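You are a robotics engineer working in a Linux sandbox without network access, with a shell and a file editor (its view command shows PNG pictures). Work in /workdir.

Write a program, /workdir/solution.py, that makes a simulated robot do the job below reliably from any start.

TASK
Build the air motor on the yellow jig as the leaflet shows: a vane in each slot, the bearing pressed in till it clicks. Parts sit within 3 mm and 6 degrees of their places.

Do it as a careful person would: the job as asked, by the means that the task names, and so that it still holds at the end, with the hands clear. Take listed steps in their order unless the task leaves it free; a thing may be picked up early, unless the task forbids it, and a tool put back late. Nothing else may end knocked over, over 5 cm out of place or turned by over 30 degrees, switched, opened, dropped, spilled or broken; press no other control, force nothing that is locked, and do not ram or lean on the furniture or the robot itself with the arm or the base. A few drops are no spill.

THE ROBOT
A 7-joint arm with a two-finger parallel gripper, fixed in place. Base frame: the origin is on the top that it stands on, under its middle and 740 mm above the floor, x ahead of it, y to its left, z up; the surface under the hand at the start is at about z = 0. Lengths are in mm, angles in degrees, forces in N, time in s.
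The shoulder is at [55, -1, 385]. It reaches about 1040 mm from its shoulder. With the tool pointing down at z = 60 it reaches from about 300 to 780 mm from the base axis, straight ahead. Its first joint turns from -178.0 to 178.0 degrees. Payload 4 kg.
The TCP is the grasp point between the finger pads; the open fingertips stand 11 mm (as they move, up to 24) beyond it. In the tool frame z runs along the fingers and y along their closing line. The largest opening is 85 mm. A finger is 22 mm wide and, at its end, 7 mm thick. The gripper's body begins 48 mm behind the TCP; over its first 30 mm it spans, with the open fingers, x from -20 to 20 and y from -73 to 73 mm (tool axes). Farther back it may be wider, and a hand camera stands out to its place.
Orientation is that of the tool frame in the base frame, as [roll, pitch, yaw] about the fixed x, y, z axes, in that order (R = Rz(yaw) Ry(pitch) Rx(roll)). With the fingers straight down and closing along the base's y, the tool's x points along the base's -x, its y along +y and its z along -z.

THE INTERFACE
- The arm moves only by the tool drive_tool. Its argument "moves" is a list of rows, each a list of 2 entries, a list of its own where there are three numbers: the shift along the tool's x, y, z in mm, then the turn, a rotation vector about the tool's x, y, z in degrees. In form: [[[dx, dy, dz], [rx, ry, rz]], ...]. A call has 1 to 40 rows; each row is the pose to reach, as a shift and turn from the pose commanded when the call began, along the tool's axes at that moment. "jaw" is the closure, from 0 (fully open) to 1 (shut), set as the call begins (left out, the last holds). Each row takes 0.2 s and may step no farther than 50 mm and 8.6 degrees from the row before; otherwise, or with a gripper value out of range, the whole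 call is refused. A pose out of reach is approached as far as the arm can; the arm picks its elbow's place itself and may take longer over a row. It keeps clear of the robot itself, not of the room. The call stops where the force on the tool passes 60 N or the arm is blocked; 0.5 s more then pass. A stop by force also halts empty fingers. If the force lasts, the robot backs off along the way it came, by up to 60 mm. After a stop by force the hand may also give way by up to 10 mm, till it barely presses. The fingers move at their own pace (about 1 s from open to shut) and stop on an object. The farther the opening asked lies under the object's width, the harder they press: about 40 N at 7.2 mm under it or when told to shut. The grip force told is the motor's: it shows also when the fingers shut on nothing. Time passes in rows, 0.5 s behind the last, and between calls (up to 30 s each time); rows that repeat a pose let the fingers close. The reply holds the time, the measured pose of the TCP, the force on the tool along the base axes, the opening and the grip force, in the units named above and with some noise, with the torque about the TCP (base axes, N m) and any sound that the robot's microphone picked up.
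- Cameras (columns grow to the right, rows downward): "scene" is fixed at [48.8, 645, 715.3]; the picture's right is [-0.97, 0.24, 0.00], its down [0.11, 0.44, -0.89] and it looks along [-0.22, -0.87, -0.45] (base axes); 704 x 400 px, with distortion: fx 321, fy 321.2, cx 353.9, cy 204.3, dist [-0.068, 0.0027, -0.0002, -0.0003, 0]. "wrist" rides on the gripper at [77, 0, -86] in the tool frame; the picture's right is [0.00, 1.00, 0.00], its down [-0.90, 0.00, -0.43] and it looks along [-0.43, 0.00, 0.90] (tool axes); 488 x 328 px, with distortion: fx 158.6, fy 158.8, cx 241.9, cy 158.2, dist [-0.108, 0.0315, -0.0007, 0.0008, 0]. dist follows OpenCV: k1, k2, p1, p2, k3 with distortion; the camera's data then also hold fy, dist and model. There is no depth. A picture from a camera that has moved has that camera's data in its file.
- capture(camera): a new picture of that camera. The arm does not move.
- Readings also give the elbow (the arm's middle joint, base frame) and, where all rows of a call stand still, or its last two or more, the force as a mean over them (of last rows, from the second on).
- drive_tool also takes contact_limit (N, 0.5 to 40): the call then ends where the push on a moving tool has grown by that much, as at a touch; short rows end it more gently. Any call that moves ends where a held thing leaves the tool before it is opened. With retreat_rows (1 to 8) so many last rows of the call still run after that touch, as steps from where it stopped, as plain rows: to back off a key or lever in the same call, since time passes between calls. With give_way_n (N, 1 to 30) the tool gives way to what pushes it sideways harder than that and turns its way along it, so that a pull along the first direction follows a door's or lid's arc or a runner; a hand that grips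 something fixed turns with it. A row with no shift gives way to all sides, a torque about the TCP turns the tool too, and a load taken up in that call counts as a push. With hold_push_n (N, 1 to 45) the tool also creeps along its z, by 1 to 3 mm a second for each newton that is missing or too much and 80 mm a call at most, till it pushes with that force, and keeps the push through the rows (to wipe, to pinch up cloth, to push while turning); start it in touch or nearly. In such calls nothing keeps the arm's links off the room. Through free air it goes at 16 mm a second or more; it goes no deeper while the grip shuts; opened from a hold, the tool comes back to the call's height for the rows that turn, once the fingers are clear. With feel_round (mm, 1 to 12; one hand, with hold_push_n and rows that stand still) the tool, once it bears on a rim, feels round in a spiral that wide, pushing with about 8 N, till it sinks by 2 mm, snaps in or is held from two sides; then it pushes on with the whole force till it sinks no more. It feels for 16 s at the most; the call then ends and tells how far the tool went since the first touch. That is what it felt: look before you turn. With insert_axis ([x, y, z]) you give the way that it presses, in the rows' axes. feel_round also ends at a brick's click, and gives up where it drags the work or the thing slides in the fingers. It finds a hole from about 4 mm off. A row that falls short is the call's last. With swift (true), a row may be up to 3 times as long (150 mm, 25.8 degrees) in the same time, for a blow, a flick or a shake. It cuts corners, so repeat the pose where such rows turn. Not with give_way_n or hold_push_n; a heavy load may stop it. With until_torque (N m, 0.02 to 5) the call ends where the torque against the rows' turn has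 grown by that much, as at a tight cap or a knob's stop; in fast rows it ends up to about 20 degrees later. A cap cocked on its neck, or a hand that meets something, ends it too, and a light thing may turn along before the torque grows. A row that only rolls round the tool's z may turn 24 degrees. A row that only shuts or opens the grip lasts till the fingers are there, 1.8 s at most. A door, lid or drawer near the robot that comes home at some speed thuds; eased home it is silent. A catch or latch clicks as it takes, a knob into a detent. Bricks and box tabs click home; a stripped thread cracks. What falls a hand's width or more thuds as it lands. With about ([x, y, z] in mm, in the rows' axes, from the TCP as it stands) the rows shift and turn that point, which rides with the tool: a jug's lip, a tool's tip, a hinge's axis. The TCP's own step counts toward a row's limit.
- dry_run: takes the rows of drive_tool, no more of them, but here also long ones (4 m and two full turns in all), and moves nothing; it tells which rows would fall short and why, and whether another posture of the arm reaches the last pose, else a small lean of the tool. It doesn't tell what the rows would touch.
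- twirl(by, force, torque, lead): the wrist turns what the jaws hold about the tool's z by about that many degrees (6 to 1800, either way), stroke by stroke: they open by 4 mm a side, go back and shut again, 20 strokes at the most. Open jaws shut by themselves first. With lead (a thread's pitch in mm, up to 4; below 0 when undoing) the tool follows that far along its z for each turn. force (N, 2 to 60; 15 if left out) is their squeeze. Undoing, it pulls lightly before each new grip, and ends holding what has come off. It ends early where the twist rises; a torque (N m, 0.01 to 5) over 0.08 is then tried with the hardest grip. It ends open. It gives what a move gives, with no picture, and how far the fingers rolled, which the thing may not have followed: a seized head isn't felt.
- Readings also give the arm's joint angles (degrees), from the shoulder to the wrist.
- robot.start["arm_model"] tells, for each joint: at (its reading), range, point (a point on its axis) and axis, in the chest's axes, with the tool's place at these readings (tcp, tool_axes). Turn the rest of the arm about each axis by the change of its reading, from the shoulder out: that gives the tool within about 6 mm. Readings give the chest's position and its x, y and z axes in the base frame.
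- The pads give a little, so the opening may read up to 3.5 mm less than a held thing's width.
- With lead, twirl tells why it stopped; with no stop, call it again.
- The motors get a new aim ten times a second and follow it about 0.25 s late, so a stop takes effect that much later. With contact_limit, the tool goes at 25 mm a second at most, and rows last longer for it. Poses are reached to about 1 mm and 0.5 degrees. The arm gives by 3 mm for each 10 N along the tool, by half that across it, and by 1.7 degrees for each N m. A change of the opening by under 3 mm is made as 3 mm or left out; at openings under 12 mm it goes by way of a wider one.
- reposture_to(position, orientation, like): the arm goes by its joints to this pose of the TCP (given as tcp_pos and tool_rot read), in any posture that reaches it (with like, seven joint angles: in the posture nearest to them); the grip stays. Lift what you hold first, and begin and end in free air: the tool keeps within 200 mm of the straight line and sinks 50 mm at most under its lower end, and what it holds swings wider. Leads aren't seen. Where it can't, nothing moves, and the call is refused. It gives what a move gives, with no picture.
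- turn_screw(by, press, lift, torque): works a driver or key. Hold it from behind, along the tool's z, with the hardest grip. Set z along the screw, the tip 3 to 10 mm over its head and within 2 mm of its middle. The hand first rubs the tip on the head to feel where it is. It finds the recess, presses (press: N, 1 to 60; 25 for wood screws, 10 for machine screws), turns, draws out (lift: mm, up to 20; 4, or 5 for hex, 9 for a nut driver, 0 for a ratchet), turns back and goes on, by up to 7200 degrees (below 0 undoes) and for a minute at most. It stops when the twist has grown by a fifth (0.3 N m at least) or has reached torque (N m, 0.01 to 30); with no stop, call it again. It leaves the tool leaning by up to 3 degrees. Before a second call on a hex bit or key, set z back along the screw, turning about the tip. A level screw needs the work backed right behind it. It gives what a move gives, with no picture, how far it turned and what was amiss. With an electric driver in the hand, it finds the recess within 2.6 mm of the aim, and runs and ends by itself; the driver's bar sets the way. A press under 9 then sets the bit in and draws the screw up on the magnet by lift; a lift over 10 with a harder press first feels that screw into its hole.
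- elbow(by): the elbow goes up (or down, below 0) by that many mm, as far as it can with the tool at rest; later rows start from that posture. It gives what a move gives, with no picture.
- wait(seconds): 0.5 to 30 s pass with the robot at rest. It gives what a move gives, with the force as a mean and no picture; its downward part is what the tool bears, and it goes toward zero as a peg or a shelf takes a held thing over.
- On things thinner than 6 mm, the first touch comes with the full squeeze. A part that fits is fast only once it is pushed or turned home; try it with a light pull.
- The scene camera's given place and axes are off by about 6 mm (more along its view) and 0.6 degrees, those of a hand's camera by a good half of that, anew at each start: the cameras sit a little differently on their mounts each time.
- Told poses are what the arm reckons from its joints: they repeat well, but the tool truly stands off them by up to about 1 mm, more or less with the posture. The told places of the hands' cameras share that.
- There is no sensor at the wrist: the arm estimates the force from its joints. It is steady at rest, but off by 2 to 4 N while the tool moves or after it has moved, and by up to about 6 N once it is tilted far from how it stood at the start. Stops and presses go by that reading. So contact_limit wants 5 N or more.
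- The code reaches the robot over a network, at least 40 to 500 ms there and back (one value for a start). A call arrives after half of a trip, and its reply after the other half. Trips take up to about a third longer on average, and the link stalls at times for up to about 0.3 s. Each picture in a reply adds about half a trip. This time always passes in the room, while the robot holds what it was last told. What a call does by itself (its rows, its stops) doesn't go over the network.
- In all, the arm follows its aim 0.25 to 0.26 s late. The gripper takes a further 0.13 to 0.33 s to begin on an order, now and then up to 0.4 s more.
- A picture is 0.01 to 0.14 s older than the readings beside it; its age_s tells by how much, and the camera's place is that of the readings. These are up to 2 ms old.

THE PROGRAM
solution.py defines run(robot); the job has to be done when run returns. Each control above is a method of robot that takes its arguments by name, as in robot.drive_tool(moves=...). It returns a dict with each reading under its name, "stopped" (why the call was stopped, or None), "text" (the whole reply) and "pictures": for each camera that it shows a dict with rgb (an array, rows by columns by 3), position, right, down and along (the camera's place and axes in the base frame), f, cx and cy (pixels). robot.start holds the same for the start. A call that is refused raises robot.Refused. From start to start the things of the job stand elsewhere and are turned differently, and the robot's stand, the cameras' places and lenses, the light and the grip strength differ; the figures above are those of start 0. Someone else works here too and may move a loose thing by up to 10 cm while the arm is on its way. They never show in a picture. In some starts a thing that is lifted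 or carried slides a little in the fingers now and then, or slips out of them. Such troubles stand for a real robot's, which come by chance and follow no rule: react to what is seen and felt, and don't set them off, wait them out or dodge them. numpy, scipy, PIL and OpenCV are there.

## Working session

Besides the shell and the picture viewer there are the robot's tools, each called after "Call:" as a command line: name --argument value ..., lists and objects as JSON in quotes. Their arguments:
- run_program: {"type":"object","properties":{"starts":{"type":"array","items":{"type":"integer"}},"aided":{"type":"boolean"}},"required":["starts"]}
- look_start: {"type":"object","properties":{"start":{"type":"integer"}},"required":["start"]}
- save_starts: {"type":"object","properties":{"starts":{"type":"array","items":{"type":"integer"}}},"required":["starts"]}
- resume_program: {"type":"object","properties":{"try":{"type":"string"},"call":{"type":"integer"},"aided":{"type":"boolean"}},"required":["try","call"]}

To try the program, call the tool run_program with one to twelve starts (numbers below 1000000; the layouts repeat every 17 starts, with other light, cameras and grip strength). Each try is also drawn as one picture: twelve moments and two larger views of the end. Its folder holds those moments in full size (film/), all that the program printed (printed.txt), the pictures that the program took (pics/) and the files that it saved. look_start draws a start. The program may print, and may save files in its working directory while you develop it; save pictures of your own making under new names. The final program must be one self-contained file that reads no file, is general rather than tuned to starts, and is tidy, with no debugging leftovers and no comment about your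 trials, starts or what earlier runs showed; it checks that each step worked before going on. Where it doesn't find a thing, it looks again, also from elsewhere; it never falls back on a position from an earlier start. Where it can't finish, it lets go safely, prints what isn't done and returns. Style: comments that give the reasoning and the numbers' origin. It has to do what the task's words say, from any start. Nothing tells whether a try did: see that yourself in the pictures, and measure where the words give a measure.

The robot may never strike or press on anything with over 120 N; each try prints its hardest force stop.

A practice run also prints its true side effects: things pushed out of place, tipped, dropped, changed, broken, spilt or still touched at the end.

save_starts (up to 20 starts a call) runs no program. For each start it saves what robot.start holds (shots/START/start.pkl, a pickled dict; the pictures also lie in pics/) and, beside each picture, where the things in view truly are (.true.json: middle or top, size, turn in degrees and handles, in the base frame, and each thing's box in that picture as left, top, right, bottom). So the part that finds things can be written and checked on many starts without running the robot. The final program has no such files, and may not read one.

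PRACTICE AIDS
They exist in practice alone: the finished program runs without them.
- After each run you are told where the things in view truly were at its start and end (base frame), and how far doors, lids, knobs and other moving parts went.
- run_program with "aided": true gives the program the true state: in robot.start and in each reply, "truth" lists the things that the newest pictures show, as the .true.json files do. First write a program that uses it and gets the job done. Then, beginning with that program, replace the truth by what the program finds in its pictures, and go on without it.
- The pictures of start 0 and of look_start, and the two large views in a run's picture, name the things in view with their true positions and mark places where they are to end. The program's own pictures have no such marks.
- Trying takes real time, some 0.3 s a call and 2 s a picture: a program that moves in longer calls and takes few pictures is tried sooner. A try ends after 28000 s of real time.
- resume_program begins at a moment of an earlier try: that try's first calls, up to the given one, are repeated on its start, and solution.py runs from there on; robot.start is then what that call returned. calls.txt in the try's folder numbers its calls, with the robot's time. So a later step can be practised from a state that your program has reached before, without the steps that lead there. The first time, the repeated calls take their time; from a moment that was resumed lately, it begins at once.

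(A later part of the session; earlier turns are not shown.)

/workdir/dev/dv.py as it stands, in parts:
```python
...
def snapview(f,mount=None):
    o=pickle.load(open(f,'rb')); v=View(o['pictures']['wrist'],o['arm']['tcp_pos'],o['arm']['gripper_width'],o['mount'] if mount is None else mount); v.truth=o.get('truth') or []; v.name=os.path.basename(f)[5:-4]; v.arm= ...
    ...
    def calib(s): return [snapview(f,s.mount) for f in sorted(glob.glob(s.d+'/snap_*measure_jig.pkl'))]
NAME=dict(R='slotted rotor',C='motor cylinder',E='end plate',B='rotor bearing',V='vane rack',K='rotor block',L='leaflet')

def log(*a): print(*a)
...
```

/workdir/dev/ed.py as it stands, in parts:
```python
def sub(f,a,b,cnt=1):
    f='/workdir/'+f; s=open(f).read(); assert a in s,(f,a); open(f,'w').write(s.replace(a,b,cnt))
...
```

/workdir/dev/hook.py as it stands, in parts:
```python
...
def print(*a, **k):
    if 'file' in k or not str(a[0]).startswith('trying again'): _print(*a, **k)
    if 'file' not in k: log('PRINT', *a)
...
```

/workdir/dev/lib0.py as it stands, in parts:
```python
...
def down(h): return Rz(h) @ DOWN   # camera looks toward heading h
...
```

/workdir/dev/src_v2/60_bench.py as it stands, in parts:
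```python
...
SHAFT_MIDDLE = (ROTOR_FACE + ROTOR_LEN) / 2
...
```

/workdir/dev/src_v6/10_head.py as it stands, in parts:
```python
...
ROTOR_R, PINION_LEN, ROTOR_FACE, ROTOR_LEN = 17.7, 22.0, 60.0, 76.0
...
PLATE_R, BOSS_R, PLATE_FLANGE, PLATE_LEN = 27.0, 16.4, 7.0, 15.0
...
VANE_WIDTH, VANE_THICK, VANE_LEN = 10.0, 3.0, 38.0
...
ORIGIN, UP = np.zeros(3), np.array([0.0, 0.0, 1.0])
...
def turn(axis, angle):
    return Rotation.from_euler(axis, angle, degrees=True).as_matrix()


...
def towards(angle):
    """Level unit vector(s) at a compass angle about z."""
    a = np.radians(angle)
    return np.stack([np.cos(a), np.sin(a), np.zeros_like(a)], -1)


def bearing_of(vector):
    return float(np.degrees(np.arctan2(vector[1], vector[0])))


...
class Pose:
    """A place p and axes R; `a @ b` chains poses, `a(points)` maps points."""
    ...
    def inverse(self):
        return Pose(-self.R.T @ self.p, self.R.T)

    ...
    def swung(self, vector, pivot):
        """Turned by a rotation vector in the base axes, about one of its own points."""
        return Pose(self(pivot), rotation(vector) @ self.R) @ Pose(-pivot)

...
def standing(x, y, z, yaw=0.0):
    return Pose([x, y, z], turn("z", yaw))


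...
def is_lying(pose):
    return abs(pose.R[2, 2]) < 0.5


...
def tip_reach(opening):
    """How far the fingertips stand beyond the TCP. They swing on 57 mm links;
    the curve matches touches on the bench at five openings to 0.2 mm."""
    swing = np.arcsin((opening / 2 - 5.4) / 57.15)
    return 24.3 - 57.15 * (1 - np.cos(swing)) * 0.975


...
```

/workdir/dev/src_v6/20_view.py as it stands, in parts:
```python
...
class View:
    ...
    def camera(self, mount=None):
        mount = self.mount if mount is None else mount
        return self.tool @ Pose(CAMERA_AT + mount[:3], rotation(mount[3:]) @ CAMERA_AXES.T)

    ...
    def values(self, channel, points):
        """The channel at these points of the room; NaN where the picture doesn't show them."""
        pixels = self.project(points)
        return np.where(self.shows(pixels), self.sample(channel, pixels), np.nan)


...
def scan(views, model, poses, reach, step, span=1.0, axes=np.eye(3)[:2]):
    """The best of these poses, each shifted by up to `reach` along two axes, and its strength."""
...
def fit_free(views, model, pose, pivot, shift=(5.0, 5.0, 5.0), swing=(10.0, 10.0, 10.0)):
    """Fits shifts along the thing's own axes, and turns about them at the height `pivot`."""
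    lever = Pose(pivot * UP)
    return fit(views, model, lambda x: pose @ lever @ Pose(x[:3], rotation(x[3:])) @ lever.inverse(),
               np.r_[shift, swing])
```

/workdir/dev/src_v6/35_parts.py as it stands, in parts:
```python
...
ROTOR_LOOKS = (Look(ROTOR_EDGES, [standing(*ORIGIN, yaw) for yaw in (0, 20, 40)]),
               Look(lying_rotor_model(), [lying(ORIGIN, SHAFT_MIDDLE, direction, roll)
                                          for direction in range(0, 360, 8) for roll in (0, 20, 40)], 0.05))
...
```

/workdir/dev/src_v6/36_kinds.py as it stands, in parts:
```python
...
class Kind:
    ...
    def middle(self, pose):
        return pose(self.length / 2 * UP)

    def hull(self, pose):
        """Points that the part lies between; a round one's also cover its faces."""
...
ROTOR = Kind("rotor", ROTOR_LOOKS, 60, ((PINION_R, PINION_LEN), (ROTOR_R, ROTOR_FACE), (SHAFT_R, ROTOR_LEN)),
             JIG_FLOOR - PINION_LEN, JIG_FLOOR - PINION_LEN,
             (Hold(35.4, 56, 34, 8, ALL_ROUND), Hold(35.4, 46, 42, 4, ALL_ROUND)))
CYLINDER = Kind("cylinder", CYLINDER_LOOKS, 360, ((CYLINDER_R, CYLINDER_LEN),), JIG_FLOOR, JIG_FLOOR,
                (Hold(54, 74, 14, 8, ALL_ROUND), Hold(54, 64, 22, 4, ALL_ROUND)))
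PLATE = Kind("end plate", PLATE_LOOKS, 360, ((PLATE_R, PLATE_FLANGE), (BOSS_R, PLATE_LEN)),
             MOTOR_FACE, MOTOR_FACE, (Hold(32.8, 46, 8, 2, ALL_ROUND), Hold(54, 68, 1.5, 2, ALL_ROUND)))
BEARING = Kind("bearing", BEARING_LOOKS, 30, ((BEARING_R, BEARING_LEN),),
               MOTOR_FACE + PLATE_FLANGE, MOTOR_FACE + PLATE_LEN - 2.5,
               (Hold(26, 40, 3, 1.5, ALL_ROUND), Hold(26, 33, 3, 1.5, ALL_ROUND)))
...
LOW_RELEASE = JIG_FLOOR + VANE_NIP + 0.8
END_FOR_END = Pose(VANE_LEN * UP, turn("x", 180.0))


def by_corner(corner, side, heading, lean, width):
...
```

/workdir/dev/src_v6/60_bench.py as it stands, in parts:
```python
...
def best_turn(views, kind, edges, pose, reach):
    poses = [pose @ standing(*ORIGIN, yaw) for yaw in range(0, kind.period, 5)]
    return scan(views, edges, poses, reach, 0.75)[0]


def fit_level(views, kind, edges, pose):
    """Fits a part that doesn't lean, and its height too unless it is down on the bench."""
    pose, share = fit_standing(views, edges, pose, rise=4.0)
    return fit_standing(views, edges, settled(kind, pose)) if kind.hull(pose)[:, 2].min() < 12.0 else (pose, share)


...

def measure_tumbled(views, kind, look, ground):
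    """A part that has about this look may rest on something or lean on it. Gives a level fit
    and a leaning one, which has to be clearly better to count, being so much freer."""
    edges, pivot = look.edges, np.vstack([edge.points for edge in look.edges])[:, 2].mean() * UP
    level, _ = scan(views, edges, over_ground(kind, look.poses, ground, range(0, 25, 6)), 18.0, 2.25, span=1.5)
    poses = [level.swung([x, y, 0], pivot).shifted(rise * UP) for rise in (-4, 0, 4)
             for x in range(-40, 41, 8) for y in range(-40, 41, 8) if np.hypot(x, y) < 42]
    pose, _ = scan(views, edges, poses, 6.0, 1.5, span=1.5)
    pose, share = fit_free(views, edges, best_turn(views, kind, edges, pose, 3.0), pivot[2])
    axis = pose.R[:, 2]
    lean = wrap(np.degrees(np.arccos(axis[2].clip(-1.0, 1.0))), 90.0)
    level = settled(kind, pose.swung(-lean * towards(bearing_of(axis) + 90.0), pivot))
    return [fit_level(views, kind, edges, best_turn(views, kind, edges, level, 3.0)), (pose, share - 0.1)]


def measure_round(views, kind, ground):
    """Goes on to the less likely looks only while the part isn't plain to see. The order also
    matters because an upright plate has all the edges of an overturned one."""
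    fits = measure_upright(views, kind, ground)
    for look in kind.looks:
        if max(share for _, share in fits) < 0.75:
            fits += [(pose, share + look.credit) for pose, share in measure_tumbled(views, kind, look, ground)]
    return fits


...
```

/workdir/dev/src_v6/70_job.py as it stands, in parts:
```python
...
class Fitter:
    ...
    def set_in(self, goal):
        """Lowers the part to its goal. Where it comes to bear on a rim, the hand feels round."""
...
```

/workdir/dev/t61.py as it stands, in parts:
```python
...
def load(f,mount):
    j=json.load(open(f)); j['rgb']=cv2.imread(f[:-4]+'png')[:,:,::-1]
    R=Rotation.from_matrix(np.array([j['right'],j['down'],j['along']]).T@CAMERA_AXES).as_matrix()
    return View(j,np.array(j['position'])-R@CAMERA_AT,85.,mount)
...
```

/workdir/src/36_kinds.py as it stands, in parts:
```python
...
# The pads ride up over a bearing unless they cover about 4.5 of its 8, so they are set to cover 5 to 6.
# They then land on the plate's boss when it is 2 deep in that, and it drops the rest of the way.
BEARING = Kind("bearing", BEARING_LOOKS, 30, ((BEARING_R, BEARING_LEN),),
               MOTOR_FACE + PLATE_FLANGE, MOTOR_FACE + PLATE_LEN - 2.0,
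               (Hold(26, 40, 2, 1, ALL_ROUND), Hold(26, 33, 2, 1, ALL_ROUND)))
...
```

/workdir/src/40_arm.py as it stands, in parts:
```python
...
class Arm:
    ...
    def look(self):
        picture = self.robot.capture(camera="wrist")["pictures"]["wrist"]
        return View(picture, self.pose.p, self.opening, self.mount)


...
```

View /workdir/dev/m.png

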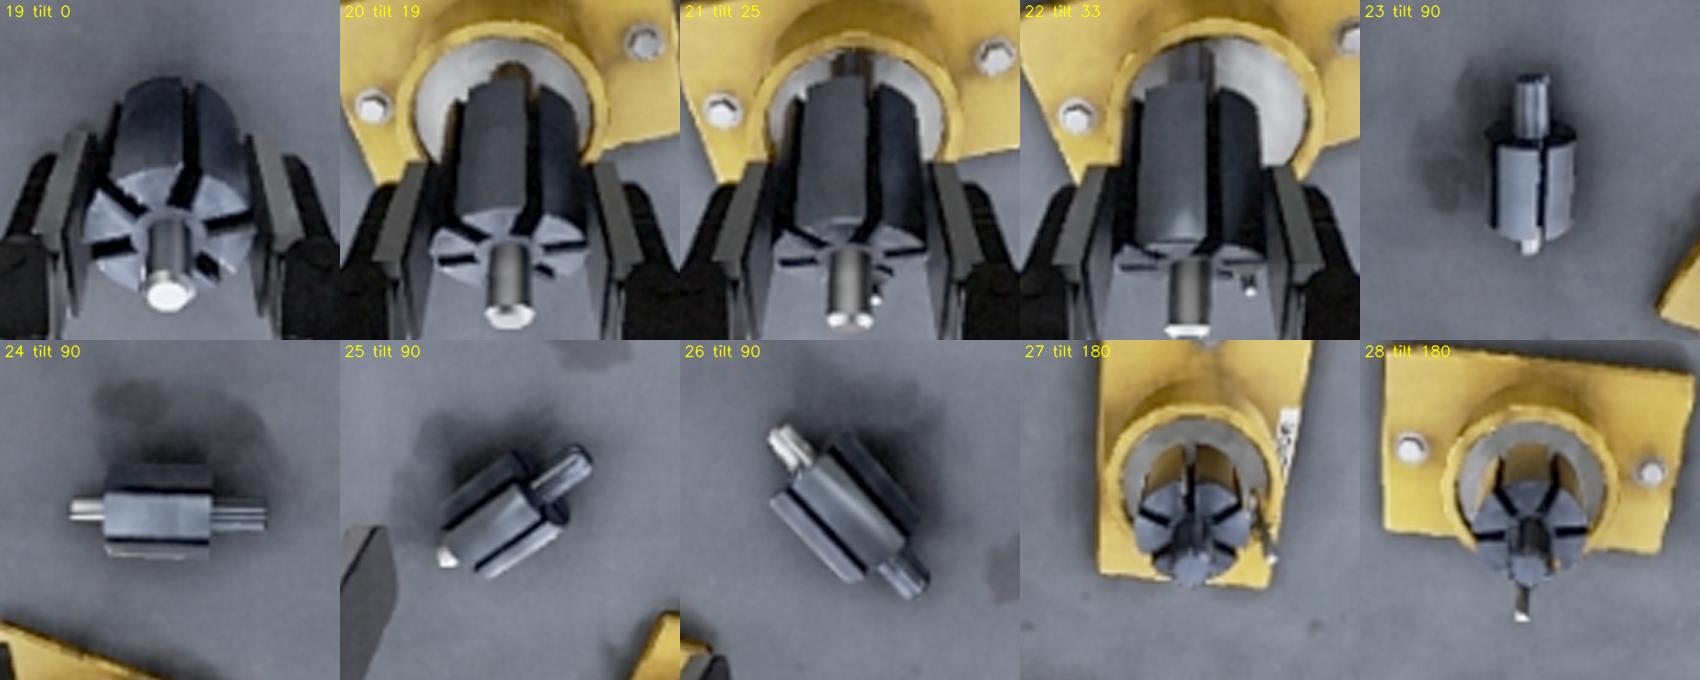

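```bash
cd /workdir && cat > dev/t64.py <<'E'
exec(open('dev/dv.py').read())
from multiprocessing import Pool
jobs=[]
for d in sorted(glob.glob('runs/03[0-9]_*')+glob.glob('runs/0[45][0-9]_*')):
    if not os.path.exists(d+'/log.txt'): continue
    for l in open(d+'/log.txt'):
        m=re.match(r'\[(\d+)\] measure rotor \[([^\]]*)\] (\S+) share (\S+) (tilt (\d+))?.*true-est \[([^\]]*)\] yaw \S+ tilt (\d+)',l)
        if not m or float(m[4])<.58: continue
        n=int(m[1]); F=[glob.glob(d+f'/snap_{k:03d}_views*') for k in (n-1,n)]
        if not all(F): continue
        jobs.append((d,n,[f[0] for f in F],np.array(m[2].split(),float),float(m[3]),int(m[6] or 0),np.array(m[7].split(),float),int(m[8])))
pickle.dump(jobs,open('dev/rotorjobs.pkl','wb'))
print(len(jobs),sum(j[5]>50 for j in jobs))
def one(j):
    d,n,F,c,yaw,tilt,e,tt=j
    V=[snapview(f) for f in F]
    if tilt>50:
        g=np.r_[c[:2],max(c[2]-17.7,0)]
        fits=measure_tumbled(V,ROTOR,ROTOR_LOOKS[1],g); pose,s=max(fits,key=lambda f:f[1])
        true=c+e; flipped=(true-ROTOR.middle(pose))@pose.R[:,2]>3
        out=[]
        for ch in ('r','grey','warm'):
            ends=[]
            for z0,z1 in ((ROTOR_FACE+3,ROTOR_LEN-1),(PINION_LEN-15,PINION_LEN-3)):
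                vals=[]
                for v in V:
                    eye=pose.inverse()(v.camera().p); o=towards(bearing_of(eye)+np.array([-50,-25,0,25,50.]))
                    pts=(np.linspace(z0,z1,7)[:,None,None]*UP+5*o).reshape(-1,3)
                    # hidden behind the body?
                    zb=np.clip(pts[:,2],PINION_LEN,ROTOR_FACE); t=(zb-pts[:,2])/(eye[2]-pts[:,2]); q=pts+(eye-pts)*t[:,None]
                    hid=(t>0)&(np.hypot(q[:,0],q[:,1])<ROTOR_R+1)
                    vals+=list(v.values(ch,pose(pts[~hid])))
                ends.append(np.nanpercentile(vals,75) if len(vals) else np.nan)
            out.append('%4.0f %4.0f'%tuple(ends[::-1] if flipped else ends))
        return 'L %s %d s%.2f %s along %.1f | '%(d[5:],n,s,'FLIP' if flipped else '    ',(true-ROTOR.middle(pose))@pose.R[:,2])+' | '.join(out)
    pose=standing(c[0],c[1],c[2]-38,yaw)
    pts=pose(np.vstack([[0,0,0],2.5*towards(np.arange(0,360,45.))])+ROTOR_LEN*UP)
    face=pose(12*towards(np.arange(30,390,60.))+ROTOR_FACE*UP)
    return 'U %s %d tilt %d '%(d[5:],n,tt)+' '.join('%.0f'%np.nanmedian([v.values('r',p) for v in V]) for p in (pts,face))
with Pool(2) as P: R=P.map(one,jobs)
open('dev/rot.txt','w').write('\n'.join(R))
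print('\n'.join(r for r in R if r[0]=='L'))
U=sorted((r for r in R if r[0]=='U'),key=lambda r:float(r.split()[-2])/float(r.split()[-1])); print(len(U)); print('\n'.join(U[:10]+U[len(U)//2:][:1]))
E
time python3 dev/t64.py 2>&1 | grep -v Warn | cut -c1-110
```

```text
391 69
L 030_start9 18 s0.73      along -0.3 |  210  104 |  198  109 |   28   -5
L 030_start9 21 s0.59 FLIP along 10.4 |  153   92 |  147   98 |   15   -9
L 036_start0 32 s0.60 FLIP along 5.8 |  175  113 |  160  114 |   31   -5
L 036_start0 34 s0.60      along -1.0 |  168   58 |  152   60 |   30   -3
L 036_start10 31 s0.65 FLIP along 6.8 |  186   85 |  178   89 |   19   -7
L 036_start10 33 s0.64 FLIP along 5.6 |  187   82 |  179   87 |   17   -9
L 036_start12 35 s0.53 FLIP along 6.2 |  186  110 |  178  114 |   20   -8
L 036_start12 37 s0.65 FLIP along 6.3 |  203  121 |  194  124 |   20   -2
L 036_start13 31 s0.39 FLIP along 33.1 |  223  148 |  207  156 |   37   -1
L 036_start2 31 s0.55 FLIP along 11.3 |  133   78 |  128   82 |   10   -7
L 036_start7 31 s0.59 FLIP along 6.2 |  175   86 |  169   90 |   16   -7
L 036_start7 33 s0.58 FLIP along 6.5 |  190   89 |  185   93 |   14   -8
L 036_start8 35 s0.61 FLIP along 5.0 |  201   86 |  190   91 |   21   -6
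L 036_start8 37 s0.65 FLIP along 6.3 |  190   84 |  181   88 |   18   -9
L 038_start10 35 s0.67      along 0.3 |  185  101 |  170  106 |   24   -9
L 038_start12 35 s0.44 FLIP along 11.0 |  177  160 |  130  162 |  116   -2
L 038_start12 37 s0.65 FLIP along 6.9 |  187   89 |  181   91 |   12    1
L 038_start12 39 s0.52 FLIP along 4.0 |  186  127 |  181  115 |   15   22
L 038_start12 41 s0.60 FLIP along 6.4 |  188  112 |  180  115 |   18   -3
L 038_start12 43 s0.59 FLIP along 5.9 |  198   84 |  190   87 |   15   -5
L 038_start13 35 s0.59 FLIP along 5.4 |  197   98 |  188  103 |   21   -6
L 038_start13 37 s0.62 FLIP along 5.5 |  197   92 |  190   97 |   18   -9
L 038_start13 39 s0.61 FLIP along 5.1 |  191  102 |  183  107 |   22   -8
L 038_start13 41 s0.63 FLIP along 5.3 |  189  105 |  179  110 |   23  -10
L 038_start13 43 s0.40 FLIP along 4.5 |  116   98 |  107   98 |   17   -1
L 038_start13 45 s0.61 FLIP along 5.4 |  198  104 |  188  108 |   21  -10
L 038_start13 47 s0.64 FLIP along 5.2 |  195  107 |  182  112 |   22   -9
L 038_start13 49 s0.65 FLIP along 5.1 |  206  111 |  196  117 |   22  -10
L 038_start13 51 s0.63 FLIP along 5.7 |  191  112 |  182  117 |   21  -11
L 038_start13 53 s0.62 FLIP along 5.0 |  189   98 |  181  101 |   20   -8
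L 038_start13 55 s0.60 FLIP along 5.3 |  189  104 |  178  108 |   20   -9
L 038_start13 57 s0.66 FLIP along 5.1 |  201  107 |  191  111 |   20  -10
L 038_start13 59 s0.68 FLIP along 5.4 |  187  104 |  181  109 |   19   -9
L 038_start2 35 s0.52 FLIP along 10.0 |  193   79 |  180   82 |   21   -6
L 038_start7 39 s0.28 FLIP along 47.8 |  186  144 |  178  151 |   17   -8
L 038_start7 41 s0.69      along 0.1 |  183   95 |  175  101 |   18   -8
L 039_start10 35 s0.68 FLIP along 6.4 |  182   94 |  174   97 |   18   -8
L 039_start12 35 s0.59 FLIP along 7.2 |  173   92 |  167   96 |   14   -4
L 039_start13 35 s0.36 FLIP along 26.1 |  146   99 |  143  103 |    6   -7
L 039_start13 37 s0.55 FLIP along 7.0 |  160   82 |  156   88 |    9   -9
L 039_start2 37 s0.61 FLIP along 7.1 |  223   90 |  211   95 |   19   -8
L 039_start2 39 s0.54 FLIP along 10.8 |  143  108 |  138  111 |   11   -6
L 039_start5 35 s0.68      along 0.6 |  195   89 |  186   94 |   22   -6
L 039_start5 37 s0.72 FLIP along 5.6 |  176   83 |  169   86 |   15   -8
L 039_start5 39 s0.74 FLIP along 5.8 |  179   77 |  173   81 |   15   -6
L 039_start7 35 s0.64      along 0.4 |  190  108 |  180  108 |   20   -2
L 039_start7 37 s0.62 FLIP along 5.4 |  182   99 |  175  103 |   16   -8
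L 039_start7 43 s0.66 FLIP along 5.9 |  178   90 |  171   96 |   16   -9
L 039_start8 35 s0.75      along 0.1 |  197   59 |  188   61 |   24   -2
L 039_start8 37 s0.65 FLIP along 5.6 |  197   93 |  184   99 |   25   -4
L 039_start8 49 s0.64 FLIP along 6.3 |  221  102 |  208  106 |   25   -5
L 040_start26 18 s0.74      along -0.5 |  184   90 |  168   94 |   30   -4
L 040_start26 20 s0.49 FLIP along 10.5 |  165   79 |  153   84 |   20   -9
L 043_start43 18 s0.77      along -0.6 |  178   93 |  169   95 |   23   -3
L 043_start43 20 s0.45 FLIP along 5.0 |  149   95 |  142   97 |   14   -0
L 043_start45 24 s0.69      along -0.1 |  242   75 |  228   79 |   33   -7
L 043_start45 26 s0.55 FLIP along 3.5 |  195  106 |  183  111 |   29   -5
L 045_start60 18 s0.51      along -0.1 |  232   91 |  219   97 |   27   -6
L 045_start60 20 s0.51 FLIP along 6.3 |  181  102 |  172  107 |   19   -6
L 048_start77 18 s0.68      along -1.2 |  174   91 |  168   95 |   15   -4
L 048_start77 30 s0.51 FLIP along 11.3 |  141   82 |  137   87 |    9   -8
L 048_start77 35 s0.49 FLIP along 11.6 |  150   98 |  144  103 |   13   -9
L 048_start77 37 s0.66      along -0.3 |  173   91 |  168   95 |   11   -7
L 048_start77 53 s0.50 FLIP along 7.4 |  171  101 |  166  104 |   12   -4
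L 048_start77 55 s0.56 FLIP along 6.2 |  164   92 |  160   96 |   11   -8
L 053_start80 35 s0.73 FLIP along 5.8 |  210  105 |  201  110 |   20   -8
L 053_start80 37 s0.65 FLIP along 6.2 |  240   90 |  225   95 |   29   -6
L 058_start96 24 s0.80      along -0.5 |  209   95 |  199  100 |   23   -4
L 058_start96 26 s0.78      along 0.4 |  191   92 |  179   92 |   27   -5
322
U 036_start5 21 tilt 12 45 48
U 058_start96 28 tilt 180 87 71
U 040_start21 18 tilt 0 178 97
U 042_start42 18 tilt 0 197 107
U 030_start9 24 tilt 0 159 85
U 049_start67 18 tilt 0 182 96
U 045_start58 18 tilt 0 215 111
U 041_start33 18 tilt 0 176 90
U 035_start0 19 tilt 0 186 95
U 046_start67 18 tilt 0 185 94
U 042_start41 18 tilt 0 254 105
real	5m38.939s
user	10m20.893s
sys	0m1.771s
```

```bash
cd /workdir && python3 - <<'E'
exec(open('dev/ed.py').read())
f='src/60_bench.py'
sub(f,'''def measure_tumbled(views, kind, look, ground):
''','''def shaft_shine(views, pose):
    """A rotor's edges fit nearly as well end for end, but its ends differ in brightness: where
    the pose puts the shaft, the bare steel shows at 150 to 250 and the dark pinion at about 90."""
    points = [[x, y, z] for x in (-2, 2) for y in (-2, 2) for z in np.linspace(ROTOR_FACE + 5, ROTOR_LEN, 6)]
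    return np.percentile(np.nan_to_num([view.values("r", pose(points)) for view in views]), 80)


def measure_tumbled(views, kind, look, ground):
''')
sub(f,'''18.0, 2.25, span=1.5)
''','''18.0, 2.25, span=1.5)
    if kind is ROTOR and is_lying(level):
        reverse = level @ Pose((PINION_LEN + ROTOR_FACE) * UP, turn("x", 180.0))
        level = max(level, reverse, key=lambda pose: shaft_shine(views, pose))
''')
sub(f,'''for pose, share in measure_tumbled(views, kind, look, ground)]
    return fits
''','''for pose, share in measure_tumbled(views, kind, look, ground)]
    return [(pose, share if kind is not ROTOR or shaft_shine(views, pose) > 120.0 else 0.0) for pose, share in fits]
''')
E
cat > dev/t65.py <<'E'
exec(open('dev/dv.py').read())
from multiprocessing import Pool
jobs=pickle.load(open('dev/rotorjobs.pkl','rb'))
def one(j):
    d,n,F,c,yaw,tilt,e,tt=j
    V=[snapview(f) for f in F]
    if tilt>50:
        g=np.r_[c[:2],max(c[2]-17.7,0)]
        fits=measure_tumbled(V,ROTOR,ROTOR_LOOKS[1],g); pose,s=max(fits,key=lambda f:f[1])
        return 'L %s %d s%.2f err %.1f shine %.0f/%.0f'%(d[5:],n,s+.05,np.linalg.norm(c+e-ROTOR.middle(pose)),shaft_shine(V,pose),shaft_shine(V,pose@Pose(82*UP,turn('x',180))))
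    return 'U %s %d tilt %d %.0f'%(d[5:],n,tt,shaft_shine(V,standing(c[0],c[1],c[2]-38,yaw)))
with Pool(2) as P: R=P.map(one,jobs)
L=[r[2:] for r in R if r[0]=='L']
print('\n'.join(' || '.join(L[i:i+3]) for i in range(0,len(L),3)))
U=sorted((r for r in R if r[0]=='U'),key=lambda r:float(r.split()[-1])); print(len(U)); print('\n'.join(U[:8]+U[len(U)//2:][:1]))
E
time python3 dev/t65.py 2>&1 | grep -v Warn; grep -H "hold hover" runs/0[2-5]*/log.txt | sed -e 's/log.txt//' -e 's/turn \[[^]]*\]//' -e 's/ *hold hover//' | cut -c6-130 | tail -70
```

```text
030_start9 18 s0.78 err 0.9 shine 225/136 || 030_start9 21 s0.78 err 0.9 shine 182/139 || 036_start0 32 s0.73 err 0.6 shine 194/117
036_start0 34 s0.65 err 1.8 shine 184/63 || 036_start10 31 s0.71 err 1.5 shine 214/94 || 036_start10 33 s0.70 err 0.7 shine 207/90
036_start12 35 s0.66 err 2.8 shine 193/127 || 036_start12 37 s0.77 err 0.7 shine 216/134 || 036_start13 31 s0.37 err 39.6 shine 248/156
036_start2 31 s0.60 err 14.2 shine 96/172 || 036_start7 31 s0.65 err 1.1 shine 176/91 || 036_start7 33 s0.70 err 0.8 shine 212/91
036_start8 35 s0.79 err 0.7 shine 220/79 || 036_start8 37 s0.73 err 1.3 shine 202/85 || 038_start10 35 s0.72 err 0.8 shine 192/108
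038_start12 35 s0.47 err 8.1 shine 168/174 || 038_start12 37 s0.81 err 0.9 shine 192/95 || 038_start12 39 s0.67 err 8.5 shine 203/121
038_start12 41 s0.75 err 1.3 shine 196/109 || 038_start12 43 s0.77 err 2.1 shine 212/104 || 038_start13 35 s0.80 err 1.3 shine 219/110
038_start13 37 s0.79 err 0.8 shine 214/119 || 038_start13 39 s0.79 err 0.7 shine 231/115 || 038_start13 41 s0.83 err 1.0 shine 213/115
038_start13 43 s0.45 err 6.9 shine 111/118 || 038_start13 45 s0.78 err 0.8 shine 232/112 || 038_start13 47 s0.83 err 0.9 shine 223/114
038_start13 49 s0.82 err 0.8 shine 239/119 || 038_start13 51 s0.77 err 0.4 shine 220/120 || 038_start13 53 s0.82 err 0.8 shine 206/117
038_start13 55 s0.80 err 0.9 shine 216/114 || 038_start13 57 s0.71 err 5.1 shine 118/223 || 038_start13 59 s0.82 err 1.0 shine 210/113
038_start2 35 s0.92 err 0.6 shine 246/68 || 038_start7 39 s0.35 err 45.3 shine 164/148 || 038_start7 41 s0.74 err 0.6 shine 188/99
039_start10 35 s0.71 err 1.1 shine 184/106 || 039_start12 35 s0.67 err 2.0 shine 192/137 || 039_start13 35 s0.41 err 26.6 shine 97/169
039_start13 37 s0.60 err 7.5 shine 87/169 || 039_start2 37 s0.75 err 0.5 shine 250/129 || 039_start2 39 s0.59 err 14.2 shine 156/178
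039_start5 35 s0.73 err 0.9 shine 202/121 || 039_start5 37 s0.75 err 1.2 shine 190/86 || 039_start5 39 s0.79 err 0.9 shine 192/97
039_start7 35 s0.69 err 2.4 shine 198/105 || 039_start7 37 s0.76 err 2.1 shine 185/93 || 039_start7 43 s0.70 err 1.4 shine 191/114
039_start8 35 s0.80 err 0.7 shine 241/94 || 039_start8 37 s0.76 err 0.6 shine 221/107 || 039_start8 49 s0.77 err 0.6 shine 229/133
040_start26 18 s0.79 err 0.8 shine 180/118 || 040_start26 20 s0.54 err 13.7 shine 129/177 || 043_start43 18 s0.82 err 0.7 shine 184/126
043_start43 20 s0.60 err 8.6 shine 170/112 || 043_start45 24 s0.74 err 2.2 shine 236/84 || 043_start45 26 s0.78 err 2.2 shine 207/87
045_start60 18 s0.56 err 3.2 shine 229/147 || 045_start60 20 s0.71 err 0.8 shine 224/148 || 048_start77 18 s0.73 err 1.8 shine 177/108
048_start77 30 s0.56 err 15.3 shine 121/131 || 048_start77 35 s0.54 err 14.3 shine 122/176 || 048_start77 37 s0.71 err 1.3 shine 186/87
048_start77 53 s0.55 err 8.6 shine 121/181 || 048_start77 55 s0.78 err 1.3 shine 178/131 || 053_start80 35 s0.88 err 0.6 shine 247/99
053_start80 37 s0.80 err 0.8 shine 281/113 || 058_start96 24 s0.85 err 0.6 shine 190/116 || 058_start96 26 s0.83 err 0.9 shine 206/93
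322
U 058_start96 28 tilt 180 80
U 036_start5 21 tilt 12 117
U 040_start23 18 tilt 0 173
U 040_start23 37 tilt 0 179
U 041_start33 18 tilt 0 180
U 040_start23 21 tilt 0 181
U 042_start33 18 tilt 0 184
U 049_start67 18 tilt 0 186
U 039_start5 57 tilt 0 230
028_start19/:[53] share 0.61 shift [-0.2 -0.5 -0.2]  | true-est [ 0.2  0.9 -0.7] yaw -1 tilt 0
028_start3/:[20] share 0.66 shift [ 0.2 -1.1 -0.4]  | true-est [ 0.5  0.6 -0.2] yaw -0 tilt 0
028_start3/:[26] share 0.94 shift [-0.7 -0.4 -0.2]  | true-est [ 0.8 -0.1  0.2] yaw 1 tilt 0
028_start3/:[76] share 0.80 shift [-0.4 -0.1  0.5]  | true-est [ 0.7 -0.3 -0.2] yaw 1 tilt 0
028_start3/:[82] share 0.98 shift [-0.1 -0.   0.1]  | true-est [ 0.4 -0.  -0.3] yaw -7 tilt 0
028_start6/:[20] share 0.84 shift [ 0.5 -0.2 -0.6]  | true-est [ 0.5 -0.5 -0.6] yaw -1 tilt 0
028_start6/:[26] share 0.90 shift [-0.7 -0.5 -0.1]  | true-est [-0.5 -0.7 -0.1] yaw 0 tilt 0
028_start6/:[71] share 0.76 shift [ 0.4  0.2 -0.1]  | true-est [ 0.6 -1.5  0.5] yaw 0 tilt 0
028_start6/:[77] share 0.99 shift [-0.3 -0.   0.4]  | true-est [ 0.5 -1.2 -0.3] yaw 1 tilt 0
030_start1/:[20] share 0.75 shift [ 0.6 -0.3  3.2]  | true-est [-0.3  0.5 -4.1] yaw -1 tilt 1
030_start1/:[26] share 0.85 shift [-0.3  0.2  2.6]  | true-est [ 0.6  0.4 -3.4] yaw -2 tilt 0
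030_start17/:[28] share 0.81 shift [-0.2  0.2 -0.7]  | true-est [ 1.2 -0.1  0.2] yaw 7 tilt 0
030_start17/:[29] share 0.83 shift [ 0.8 -0.1 -1.2]  | true-est [0.9 0.1 0. ] yaw 6 tilt 1
030_start17/:[30] share 0.86 shift [ 0.1  0.1 -1. ]  | true-est [0.7 0.2 0.9] yaw 6 tilt 0
040_start23/:[39] share 0.91 shift [-1.1 -0.4  3.8]  | true-est [-0.9 -0.4 -3.9] yaw -1 tilt 0
040_start24/:[25] share 0.88 shift [-1.2 -0.   2.9]  | true-est [ 0.5 -0.9 -3.2] yaw -2 tilt 0
041_start31/:[20] share 0.59 shift [ 0.5 -0.3  4. ]  | true-est [ 0.3 -0.3 -4.5] yaw -1 tilt 1
041_start31/:[21] share 0.63 shift [-2.1 -0.2  4.3]  | true-est [ 0.5  0.3 -4.7] yaw -1 tilt 2
041_start35/:[20] share 0.57 shift [-0.  -0.3  3.3]  | true-est [ 0.5  0.2 -4.4] yaw -1 tilt 1
041_start35/:[21] share 0.61 shift [-2.   0.1  3.5]  | true-est [ 0.4 -0.1 -4.3] yaw -2 tilt 1
042_start33/:[20] share 0.61 shift [ 0.3 -0.  10.5]  | true-est [  0.4  -0.4 -12.1] yaw -3 tilt 1
042_start36/:[20] share 0.55 shift [-0.1 -0.4  3. ]  | true-est [ 0.5 -0.1 -4.8] yaw -2 tilt 0
042_start36/:[21] share 0.69 shift [-0.   0.4  2.6]  | true-est [-0.4  0.5 -4.3] yaw -2 tilt 2
042_start41/:[20] share 0.85 shift [ 0.1 -0.7  3.5]  | true-est [ 0.6  0.1 -4.1] yaw -1 tilt 1
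043_start45/:[20] share 0.47 shift [0.5 1.9 3.6]  | true-est [ 1.2  6.  -6.5] yaw 1 tilt 19
043_start45/:[21] share 0.34 shift [-0.4  0.7 -1.6]  | true-est [ 0.9  7.  -5.7] yaw 3 tilt 29
043_start45/:[22] share 0.31 shift [-0.4  1.2 -2. ]  | true-est [ 1.8  6.9 -5.1] yaw 3 tilt 29
043_start46/:[25] share 0.80 shift [-0.4 -0.2  3.6]  | true-est [-0.2 -0.2 -4.7] yaw 3 tilt 0
043_start51/:[20] share 0.59 shift [-0.9 -1.   4.9]  | true-est [ 0.5  0.6 -4.3] yaw -1 tilt 1
043_start51/:[21] share 0.69 shift [-1.6 -1.3  4.8]  | true-est [ 0.1  1.6 -4.3] yaw -1 tilt 1
045_start61/:[20] share 0.73 shift [-0.8 -0.6  9.2]  | true-est [ 0.2  1.  -9.1] yaw -1 tilt 1
047_start67/:[20] share 0.75 shift [-1.5 -0.3 10.4]  | true-est [ 0.2 -0.3 -9.3] yaw -3 tilt 1
048_start77/:[31] share 0.33 shift [-4.3 -0.5  2.6]  | true-est [ 0.6  1.5 -1.2] yaw -0 tilt 31
048_start77/:[32] share 0.32 shift [ 0.1  1.  -0.4]  | true-est [ 0.8  2.6 -0.5] yaw 0 tilt 37
048_start77/:[33] share 0.36 shift [-1.5  0.3  0.5]  | true-est [0.8 1.8 0.2] yaw -0 tilt 35
048_start77/:[61] share 0.85 shift [-2.   0.2  4.5]  | true-est [ 0.2 -0.3 -3. ] yaw 2 tilt 0
049_start67/:[20] share 0.80 shift [-1.   0.3  5.1]  | true-est [ 0.5 -0.1 -4.4] yaw -1 tilt 1
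058_start96/:[20] share 0.49 shift [1.3 0.7 2.7]  | true-est [ 0.6  3.3 -7.5] yaw 0 tilt 19
058_start96/:[21] share 0.39 shift [-0.2  0.  -1. ]  | true-est [ 0.2  4.  -7.3] yaw 2 tilt 25
058_start96/:[22] share 0.28 shift [ 0.8 -0.1 -2.8]  | true-est [ 1.   5.4 -6.1] yaw 5 tilt 33
058_start96/:[67] share 0.77 shift [ 1.5 -0.6 -0.7]  | true-est [-0.9  0.7  0.9] yaw 2 tilt 4
058_start96/:[68] share 0.78 shift [ 0.6 -0.7 -0.2]  | true-est [-0.5  0.8  0.6] yaw 2 tilt 3
058_start96/:[69] share 0.83 shift [ 0.6 -0.6 -1.2]  | true-est [-0.2  0.2  0.9] yaw 2 tilt 0
058_start96/:[96] share 0.80 shift [-0.7 -0.3 -0.1]  | true-est [ 0.1  0.4 -0. ] yaw 1 tilt 1
058_start96/:[97] share 0.80 shift [ 0.5 -0.2 -0.9]  | true-est [-0.6  1.   0.4] yaw 1 tilt 3
058_start96/:[98] share 0.83 shift [ 0.2 -0.3 -1.1]  | true-est [0.5 0.2 1.3] yaw 1 tilt 2
058_start96/:[102] share 0.84 shift [-0.4 -0.3 -0.6]  | true-est [-0.8  1.1  0.9] yaw 2 tilt 1
058_start96/:[103] share 0.85 shift [-0.4 -0.4 -1.3]  | true-est [-0.5 -0.   1. ] yaw 2 tilt 1
058_start96/:[104] share 0.83 shift [-0.2 -0.3 -1.4]  | true-est [-0.5  0.3  0.8] yaw 2 tilt 1
058_start96/:[108] share 0.85 shift [-0.1 -0.4 -0.7]  | true-est [-0.1  0.4  0.2] yaw 3 tilt 0
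058_start96/:[109] share 0.87 shift [-0.2 -0.3 -1.8]  | true-est [-0.4  0.2  0.6] yaw 3 tilt 3
058_start96/:[110] share 0.79 shift [ 0.2 -0.4 -2. ]  | true-est [0.2 0.9 1.1] yaw 3 tilt 0
058_start96/:[114] share 0.84 shift [ 0.5 -0.2 -1.1]  | true-est [-0.5  0.2  0. ] yaw 2 tilt 2
058_start96/:[115] share 0.84 shift [ 0.6 -0.2 -1.7]  | true-est [0.1 0.6 0.6] yaw 2 tilt 1
058_start96/:[116] share 0.80 shift [ 0.2 -0.2 -1.7]  | true-est [-0.7  0.7  0.6] yaw 2 tilt 0
058_start96/:[120] share 0.77 shift [ 0.9 -0.6  1.5]  | true-est [-0.3  0.4 -1.9] yaw 1 tilt 7
058_start96/:[121] share 0.83 shift [ 0.7 -0.6  1.3]  | true-est [-0.4  0.5 -0.9] yaw 2 tilt 5
058_start96/:[122] share 0.76 shift [ 0.5 -0.8  1.1]  | true-est [ 0.   1.3 -0.9] yaw 1 tilt 7
058_start96/:[139] share 0.83 shift [ 0.1 -0.3 -0.6]  | true-est [-0.2  0.5  0.8] yaw 1 tilt 1
058_start96/:[140] share 0.86 shift [ 0.4 -0.3 -1.7]  | true-est [-0.2  0.9  1.7] yaw 0 tilt 1
058_start96/:[141] share 0.80 shift [-0.  -0.3 -1.2]  | true-est [0.4 0.6 1.4] yaw 0 tilt 0
058_start96/:[145] share 0.87 shift [ 0.2  0.  -1.4]  | true-est [1.  0.6 1.7] yaw 1 tilt 1
058_start96/:[146] share 0.82 shift [ 0.4  0.  -2. ]  | true-est [0.4 0.8 1.8] yaw 0 tilt 1
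058_start96/:[147] share 0.84 shift [-0.  0. -0.]  | true-est [ 0.5  0.3 -0.7] yaw 1 tilt 1
058_start96/:[161] share 0.72 shift [-0.3  0.9  1.6]  | true-est [ 0.5 -0.5  1.5] yaw -0 tilt 8
058_start96/:[162] share 0.63 shift [0.8 1.3 0.1]  | true-est [ 0.8 -0.3  2.2] yaw 0 tilt 9
058_start96/:[163] share 0.52 shift [-0.5  1.   1.7]  | true-est [ 0.9 -1.2  2.7] yaw 0 tilt 17
058_start96/:[169] share 0.84 shift [-0.1  0.1 -0.7]  | true-est [0.1 0.2 0.8] yaw 1 tilt 2
058_start96/:[170] share 0.84 shift [ 0.1  0.1 -1.8]  | true-est [-0.2  0.1  1.4] yaw 1 tilt 0
058_start96/:[171] share 0.81 shift [-0.6  0.1 -1. ]  | true-est [ 0.5 -0.2  0.8] yaw 1 tilt 0
real	5m20.039s
user	9m51.570s
sys	0m1.712s
```

```bash
cd /workdir && cp dev/src_v6/60_bench.py src/60_bench.py && python3 - <<'E'
exec(open('dev/ed.py').read())
f='src/60_bench.py'
sub(f,'''def measure_round(views, kind, ground):
''','''def shaft_shine(views, pose):
    """How bright it is where this pose puts the rotor's shaft. The shaft's bare steel shows
    at 170 to 280; the dark pinion at 80 upright, and at up to 140 lying down."""
    points = [[x, y, z] for x in (-2, 2) for y in (-2, 2) for z in np.linspace(ROTOR_FACE + 5, ROTOR_LEN, 6)]
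    return np.percentile(np.nan_to_num([view.values("r", pose(points)) for view in views]), 80)


def right_way_round(views, fits):
    """A rotor's edges fit nearly as well end for end, so its bright shaft has to decide.
    If the best fit has it lying the wrong way round, it is measured anew from its other end."""
    def is_reversed(pose):
        return is_lying(pose) and shaft_shine(views, pose @ ROTOR_REVERSED) > shaft_shine(views, pose)

    best, _ = max(fits, key=lambda found: found[1])
    if is_reversed(best):
        shaft = (best @ ROTOR_REVERSED)(SHAFT_MIDDLE * UP)
        fits = measure_tumbled(views, ROTOR, ROTOR.looks[1], np.r_[shaft[:2], ROTOR.hull(best)[:, 2].min()])
    return [(pose, share if shaft_shine(views, pose) > 140.0 and not is_reversed(pose) else 0.0)
            for pose, share in fits]


def measure_round(views, kind, ground):
''')
sub(f,'''            fits += [(pose, share + look.credit) for pose, share in measure_tumbled(views, kind, look, ground)]
    return fits
''','''            fits += measure_tumbled(views, kind, look, ground)
    return right_way_round(views, fits) if kind is ROTOR else fits
''')
sub(f,'''    return [fit_level(views, kind, edges, best_turn(views, kind, edges, level, 3.0)), (pose, share - 0.1)]
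''','''    level, level_share = fit_level(views, kind, edges, best_turn(views, kind, edges, level, 3.0))
    return [(level, level_share + look.credit), (pose, share + look.credit - 0.1)]
''')
sub('src/36_kinds.py','''END_FOR_END = Pose(VANE_LEN * UP, turn("x", 180.0))
''','''END_FOR_END = Pose(VANE_LEN * UP, turn("x", 180.0))
ROTOR_REVERSED = Pose((PINION_LEN + ROTOR_FACE) * UP, turn("x", 180.0))     # its body stays in place
''')
sub('src/36_kinds.py','''# They then land on the plate's boss when it is 2 deep in that, and it drops the rest of the way.
''','''# They end just above the plate's boss, so the bearing is only started in that, and drops from there.
''')
sub('src/36_kinds.py','MOTOR_FACE + PLATE_LEN - 2.0,','MOTOR_FACE + PLATE_LEN - 1.7,')
E
cat > dev/t65.py <<'E'
exec(open('dev/dv.py').read())
from multiprocessing import Pool
jobs=[j for j in pickle.load(open('dev/rotorjobs.pkl','rb')) if j[5]>50]
jobs=[j for j in jobs if not ('038_start13' in j[0] and j[1] not in (35,43,57))]
def one(j):
    d,n,F,c,yaw,tilt,e,tt=j
    V=[snapview(f) for f in F]
    g=np.r_[c[:2],max(c[2]-17.7,0)]
    fits=right_way_round(V,measure_tumbled(V,ROTOR,ROTOR_LOOKS[1],g)); pose,s=max(fits,key=lambda f:f[1])
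    return '%s %d s%.2f err %.1f'%(d[5:].replace('start',''),n,s,np.linalg.norm(c+e-ROTOR.middle(pose)))
with Pool(2) as P: L=P.map(one,jobs)
print('\n'.join(' || '.join(L[i:i+4]) for i in range(0,len(L),4)))
E
time python3 dev/t65.py 2>&1 | grep -v Warn
```

```text
030_9 18 s0.78 err 0.9 || 030_9 21 s0.54 err 9.5 || 036_0 32 s0.76 err 0.4 || 036_0 34 s0.65 err 1.8
036_10 31 s0.70 err 1.6 || 036_10 33 s0.63 err 1.3 || 036_12 35 s0.65 err 0.9 || 036_12 37 s0.74 err 0.8
036_13 31 s0.00 err 80.5 || 036_2 31 s0.73 err 0.7 || 036_7 31 s0.66 err 2.1 || 036_7 33 s0.61 err 2.4
036_8 35 s0.72 err 2.3 || 036_8 37 s0.72 err 1.4 || 038_10 35 s0.72 err 0.8 || 038_12 35 s0.00 err 7.0
038_12 37 s0.80 err 1.0 || 038_12 39 s0.73 err 1.1 || 038_12 41 s0.75 err 1.3 || 038_12 43 s0.77 err 2.2
038_13 35 s0.79 err 1.1 || 038_13 43 s0.84 err 1.0 || 038_13 57 s0.81 err 1.0 || 038_2 35 s0.87 err 0.9
038_7 39 s0.35 err 45.6 || 038_7 41 s0.74 err 0.6 || 039_10 35 s0.75 err 0.7 || 039_12 35 s0.71 err 1.7
039_13 35 s0.30 err 65.0 || 039_13 37 s0.71 err 1.5 || 039_2 37 s0.76 err 0.5 || 039_2 39 s0.75 err 1.2
039_5 35 s0.73 err 0.9 || 039_5 37 s0.75 err 1.3 || 039_5 39 s0.79 err 0.9 || 039_7 35 s0.69 err 2.4
039_7 37 s0.74 err 2.2 || 039_7 43 s0.72 err 0.5 || 039_8 35 s0.80 err 0.7 || 039_8 37 s0.77 err 0.4
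039_8 49 s0.78 err 0.7 || 040_26 18 s0.79 err 0.8 || 040_26 20 s0.82 err 0.4 || 043_43 18 s0.82 err 0.7
043_43 20 s0.76 err 1.7 || 043_45 24 s0.74 err 2.2 || 043_45 26 s0.76 err 2.2 || 045_60 18 s0.56 err 3.2
045_60 20 s0.71 err 0.4 || 048_77 18 s0.73 err 1.8 || 048_77 30 s0.70 err 1.4 || 048_77 35 s0.60 err 1.8
048_77 37 s0.71 err 1.3 || 048_77 53 s0.70 err 3.4 || 048_77 55 s0.78 err 1.3 || 053_80 35 s0.86 err 0.5
053_80 37 s0.80 err 0.8 || 058_96 24 s0.85 err 0.6 || 058_96 26 s0.83 err 0.9
real	7m24.174s
user	13m25.411s
sys	0m0.365s
```

```bash
cd /workdir && cat > dev/t66.py <<'E'
exec(open('dev/dv.py').read())
from multiprocessing import Pool
F=sorted(glob.glob('runs/0[3-5]*/snap_*look_at_hold-set_in.pkl'))
F=[f for f in F if not ('058_start96' in f and int(f.split('snap_')[1][:3]) not in (20,21,22,67,96,120,161,162,163))]
K={k.name:k for k in (ROTOR,CYLINDER,PLATE,BEARING)}
N={'rotor': 'slotted rotor', 'cylinder': 'motor cylinder', 'end plate': 'end plate', 'bearing': 'rotor bearing'}
def one(f):
    o=pickle.load(open(f,'rb')); v=snapview(f); kind=K[o['meta'][0]]; exp=Pose(*o['meta'][1:])
    T=[t for t in v.truth if t['name']==N[kind.name]]
    if not T: return ''
    T=T[0]; tool=v.tool; out='%s %s %-5s tilt %2d:'%(f[5:16].replace('start',''),f.split('snap_')[1][:3],kind.name[:5],T['tilt'])
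    def rep(p,s): return ' | s%.2f t%2.0f e%.1f'%(s,np.degrees(np.arccos(p.R[2,2].clip(-1,1))),np.linalg.norm(kind.middle(p)-T['centre']))
    for edges in [kind.looks[0].edges]+([kind.looks[0].edges+kind.looks[1].edges[:1]] if kind is ROTOR else []):
        p,_=scan([v],edges,[exp],12.,.5,axes=np.array([UP,.1*tool.R[:,1]]))
        out+=rep(*fit_free([v],edges,p,kind.length,(.7,.7,2.),(1.,1.,2.)))
        pivot=exp.inverse()(tool((tip_reach(v.opening)-8)*UP))*UP
        poses=[exp.swung(a*tool.R[:,1],pivot) for a in range(-40,41,4)]
        p,_=scan([v],edges,poses,12.,.75,axes=np.array([UP,.5*tool.R[:,0]]))
        out+=rep(*fit_free([v],edges,p,kind.length,(1.,1.,2.),(2.,2.,2.)))+' ||'
    return out
with Pool(2) as P: print('\n'.join(filter(None,P.map(one,F))))
E
time python3 dev/t66.py 2>&1 | grep -v Warn
```

```text
030_1/ 020 rotor tilt  1: | s0.64 t 1 e0.4 | s0.56 t 1 e2.3 || | s0.63 t 0 e1.8 | s0.72 t 2 e4.8 ||
030_1/ 026 cylin tilt  0: | s0.85 t 1 e1.0 | s0.85 t 2 e1.2 ||
030_17 028 cylin tilt  0: | s0.81 t 1 e0.8 | s0.90 t 1 e1.1 ||
030_17 029 cylin tilt  1: | s0.83 t 1 e1.2 | s0.86 t 1 e1.3 ||
030_17 030 cylin tilt  0: | s0.86 t 1 e0.2 | s0.87 t 1 e0.4 ||
040_23 039 cylin tilt  0: | s0.91 t 1 e0.2 | s0.91 t 1 e0.3 ||
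040_24 025 cylin tilt  0: | s0.88 t 1 e1.7 | s0.86 t 2 e2.3 ||
041_31 020 rotor tilt  1: | s0.59 t 1 e0.8 | s0.59 t 2 e0.8 || | s0.68 t 2 e2.0 | s0.65 t 3 e2.4 ||
041_31 021 rotor tilt  2: | s0.63 t 2 e1.8 | s0.65 t 3 e2.8 || | s0.71 t 1 e3.3 | s0.66 t 6 e2.9 ||
041_35 020 rotor tilt  1: | s0.57 t 1 e1.3 | s0.63 t 3 e4.1 || | s0.60 t 1 e1.8 | s0.66 t 7 e3.1 ||
041_35 021 rotor tilt  1: | s0.61 t 3 e1.7 | s0.63 t 4 e3.6 || | s0.65 t 1 e3.0 | s0.63 t 4 e2.0 ||
042_33 020 rotor tilt  1: | s0.61 t 1 e1.7 | s0.64 t 5 e2.6 || | s0.70 t 1 e3.0 | s0.67 t 4 e2.2 ||
042_36 020 rotor tilt  0: | s0.55 t 0 e1.8 | s0.67 t 2 e5.1 || | s0.64 t 1 e2.8 | s0.57 t 4 e3.0 ||
042_36 021 rotor tilt  2: | s0.69 t 0 e1.9 | s0.65 t 3 e5.2 || | s0.65 t 1 e3.6 | s0.53 t 1 e1.2 ||
042_41 020 rotor tilt  1: | s0.85 t 1 e0.9 | s0.88 t 1 e2.7 || | s0.80 t 1 e1.7 | s0.81 t 1 e2.3 ||
043_45 020 rotor tilt 19: | s0.47 t 2 e6.7 | s0.92 t19 e5.2 || | s0.47 t 2 e5.9 | s0.76 t19 e5.0 ||
043_45 021 rotor tilt 29: | s0.34 t 1 e10.4 | s0.77 t28 e8.5 || | s0.43 t 1 e10.2 | s0.68 t27 e4.1 ||
043_45 022 rotor tilt 29: | s0.31 t 1 e10.3 | s0.78 t28 e8.1 || | s0.44 t 1 e10.2 | s0.62 t27 e7.5 ||
043_46 025 cylin tilt  0: | s0.80 t 1 e1.1 | s0.80 t 1 e1.1 ||
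043_51 020 rotor tilt  1: | s0.59 t 1 e1.5 | s0.58 t 1 e3.3 || | s0.64 t 2 e2.0 | s0.54 t 4 e5.1 ||
043_51 021 rotor tilt  1: | s0.69 t 1 e2.0 | s0.57 t 4 e5.6 || | s0.67 t 2 e2.1 | s0.53 t 2 e6.3 ||
045_61 020 rotor tilt  1: | s0.73 t 1 e1.1 | s0.80 t 1 e2.5 || | s0.71 t 0 e1.2 | s0.75 t 1 e3.5 ||
047_67 020 rotor tilt  1: | s0.75 t 1 e1.4 | s0.81 t 3 e1.2 || | s0.73 t 1 e0.9 | s0.71 t 5 e2.5 ||
048_77 031 rotor tilt 31: | s0.33 t 2 e3.9 | s0.89 t32 e3.1 || | s0.38 t 1 e4.5 | s0.82 t32 e3.2 ||
048_77 032 rotor tilt 37: | s0.32 t 1 e2.8 | s0.81 t38 e1.6 || | s0.38 t 1 e2.8 | s0.79 t38 e2.0 ||
048_77 033 rotor tilt 35: | s0.36 t 1 e2.2 | s0.89 t35 e3.5 || | s0.32 t 1 e2.3 | s0.80 t35 e3.7 ||
048_77 061 cylin tilt  0: | s0.85 t 2 e2.0 | s0.82 t 3 e3.0 ||
049_67 020 rotor tilt  1: | s0.80 t 1 e1.1 | s0.78 t 2 e0.6 || | s0.71 t 2 e0.7 | s0.70 t 1 e1.3 ||
058_96 020 rotor tilt 19: | s0.49 t 1 e5.5 | s0.74 t19 e2.1 || | s0.48 t 1 e5.6 | s0.63 t18 e1.3 ||
058_96 021 rotor tilt 25: | s0.39 t 1 e9.3 | s0.75 t23 e7.4 || | s0.43 t 1 e9.0 | s0.72 t23 e6.9 ||
058_96 022 rotor tilt 33: | s0.28 t 1 e10.3 | s0.73 t32 e9.0 || | s0.38 t 2 e10.2 | s0.64 t34 e7.9 ||
058_96 067 end p tilt  4: | s0.77 t 3 e0.5 | s0.80 t 5 e1.4 ||
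058_96 096 end p tilt  1: | s0.80 t 1 e1.1 | s0.77 t 2 e2.3 ||
058_96 120 end p tilt  7: | s0.77 t 6 e0.5 | s0.78 t 7 e1.7 ||
058_96 161 end p tilt  8: | s0.72 t 5 e3.4 | s0.70 t 5 e4.3 ||
058_96 162 end p tilt  9: | s0.63 t 4 e2.5 | s0.74 t 8 e1.7 ||
058_96 163 end p tilt 17: | s0.52 t 1 e4.8 | s0.82 t17 e0.6 ||
real	0m11.554s
user	0m19.174s
sys	0m1.959s
```

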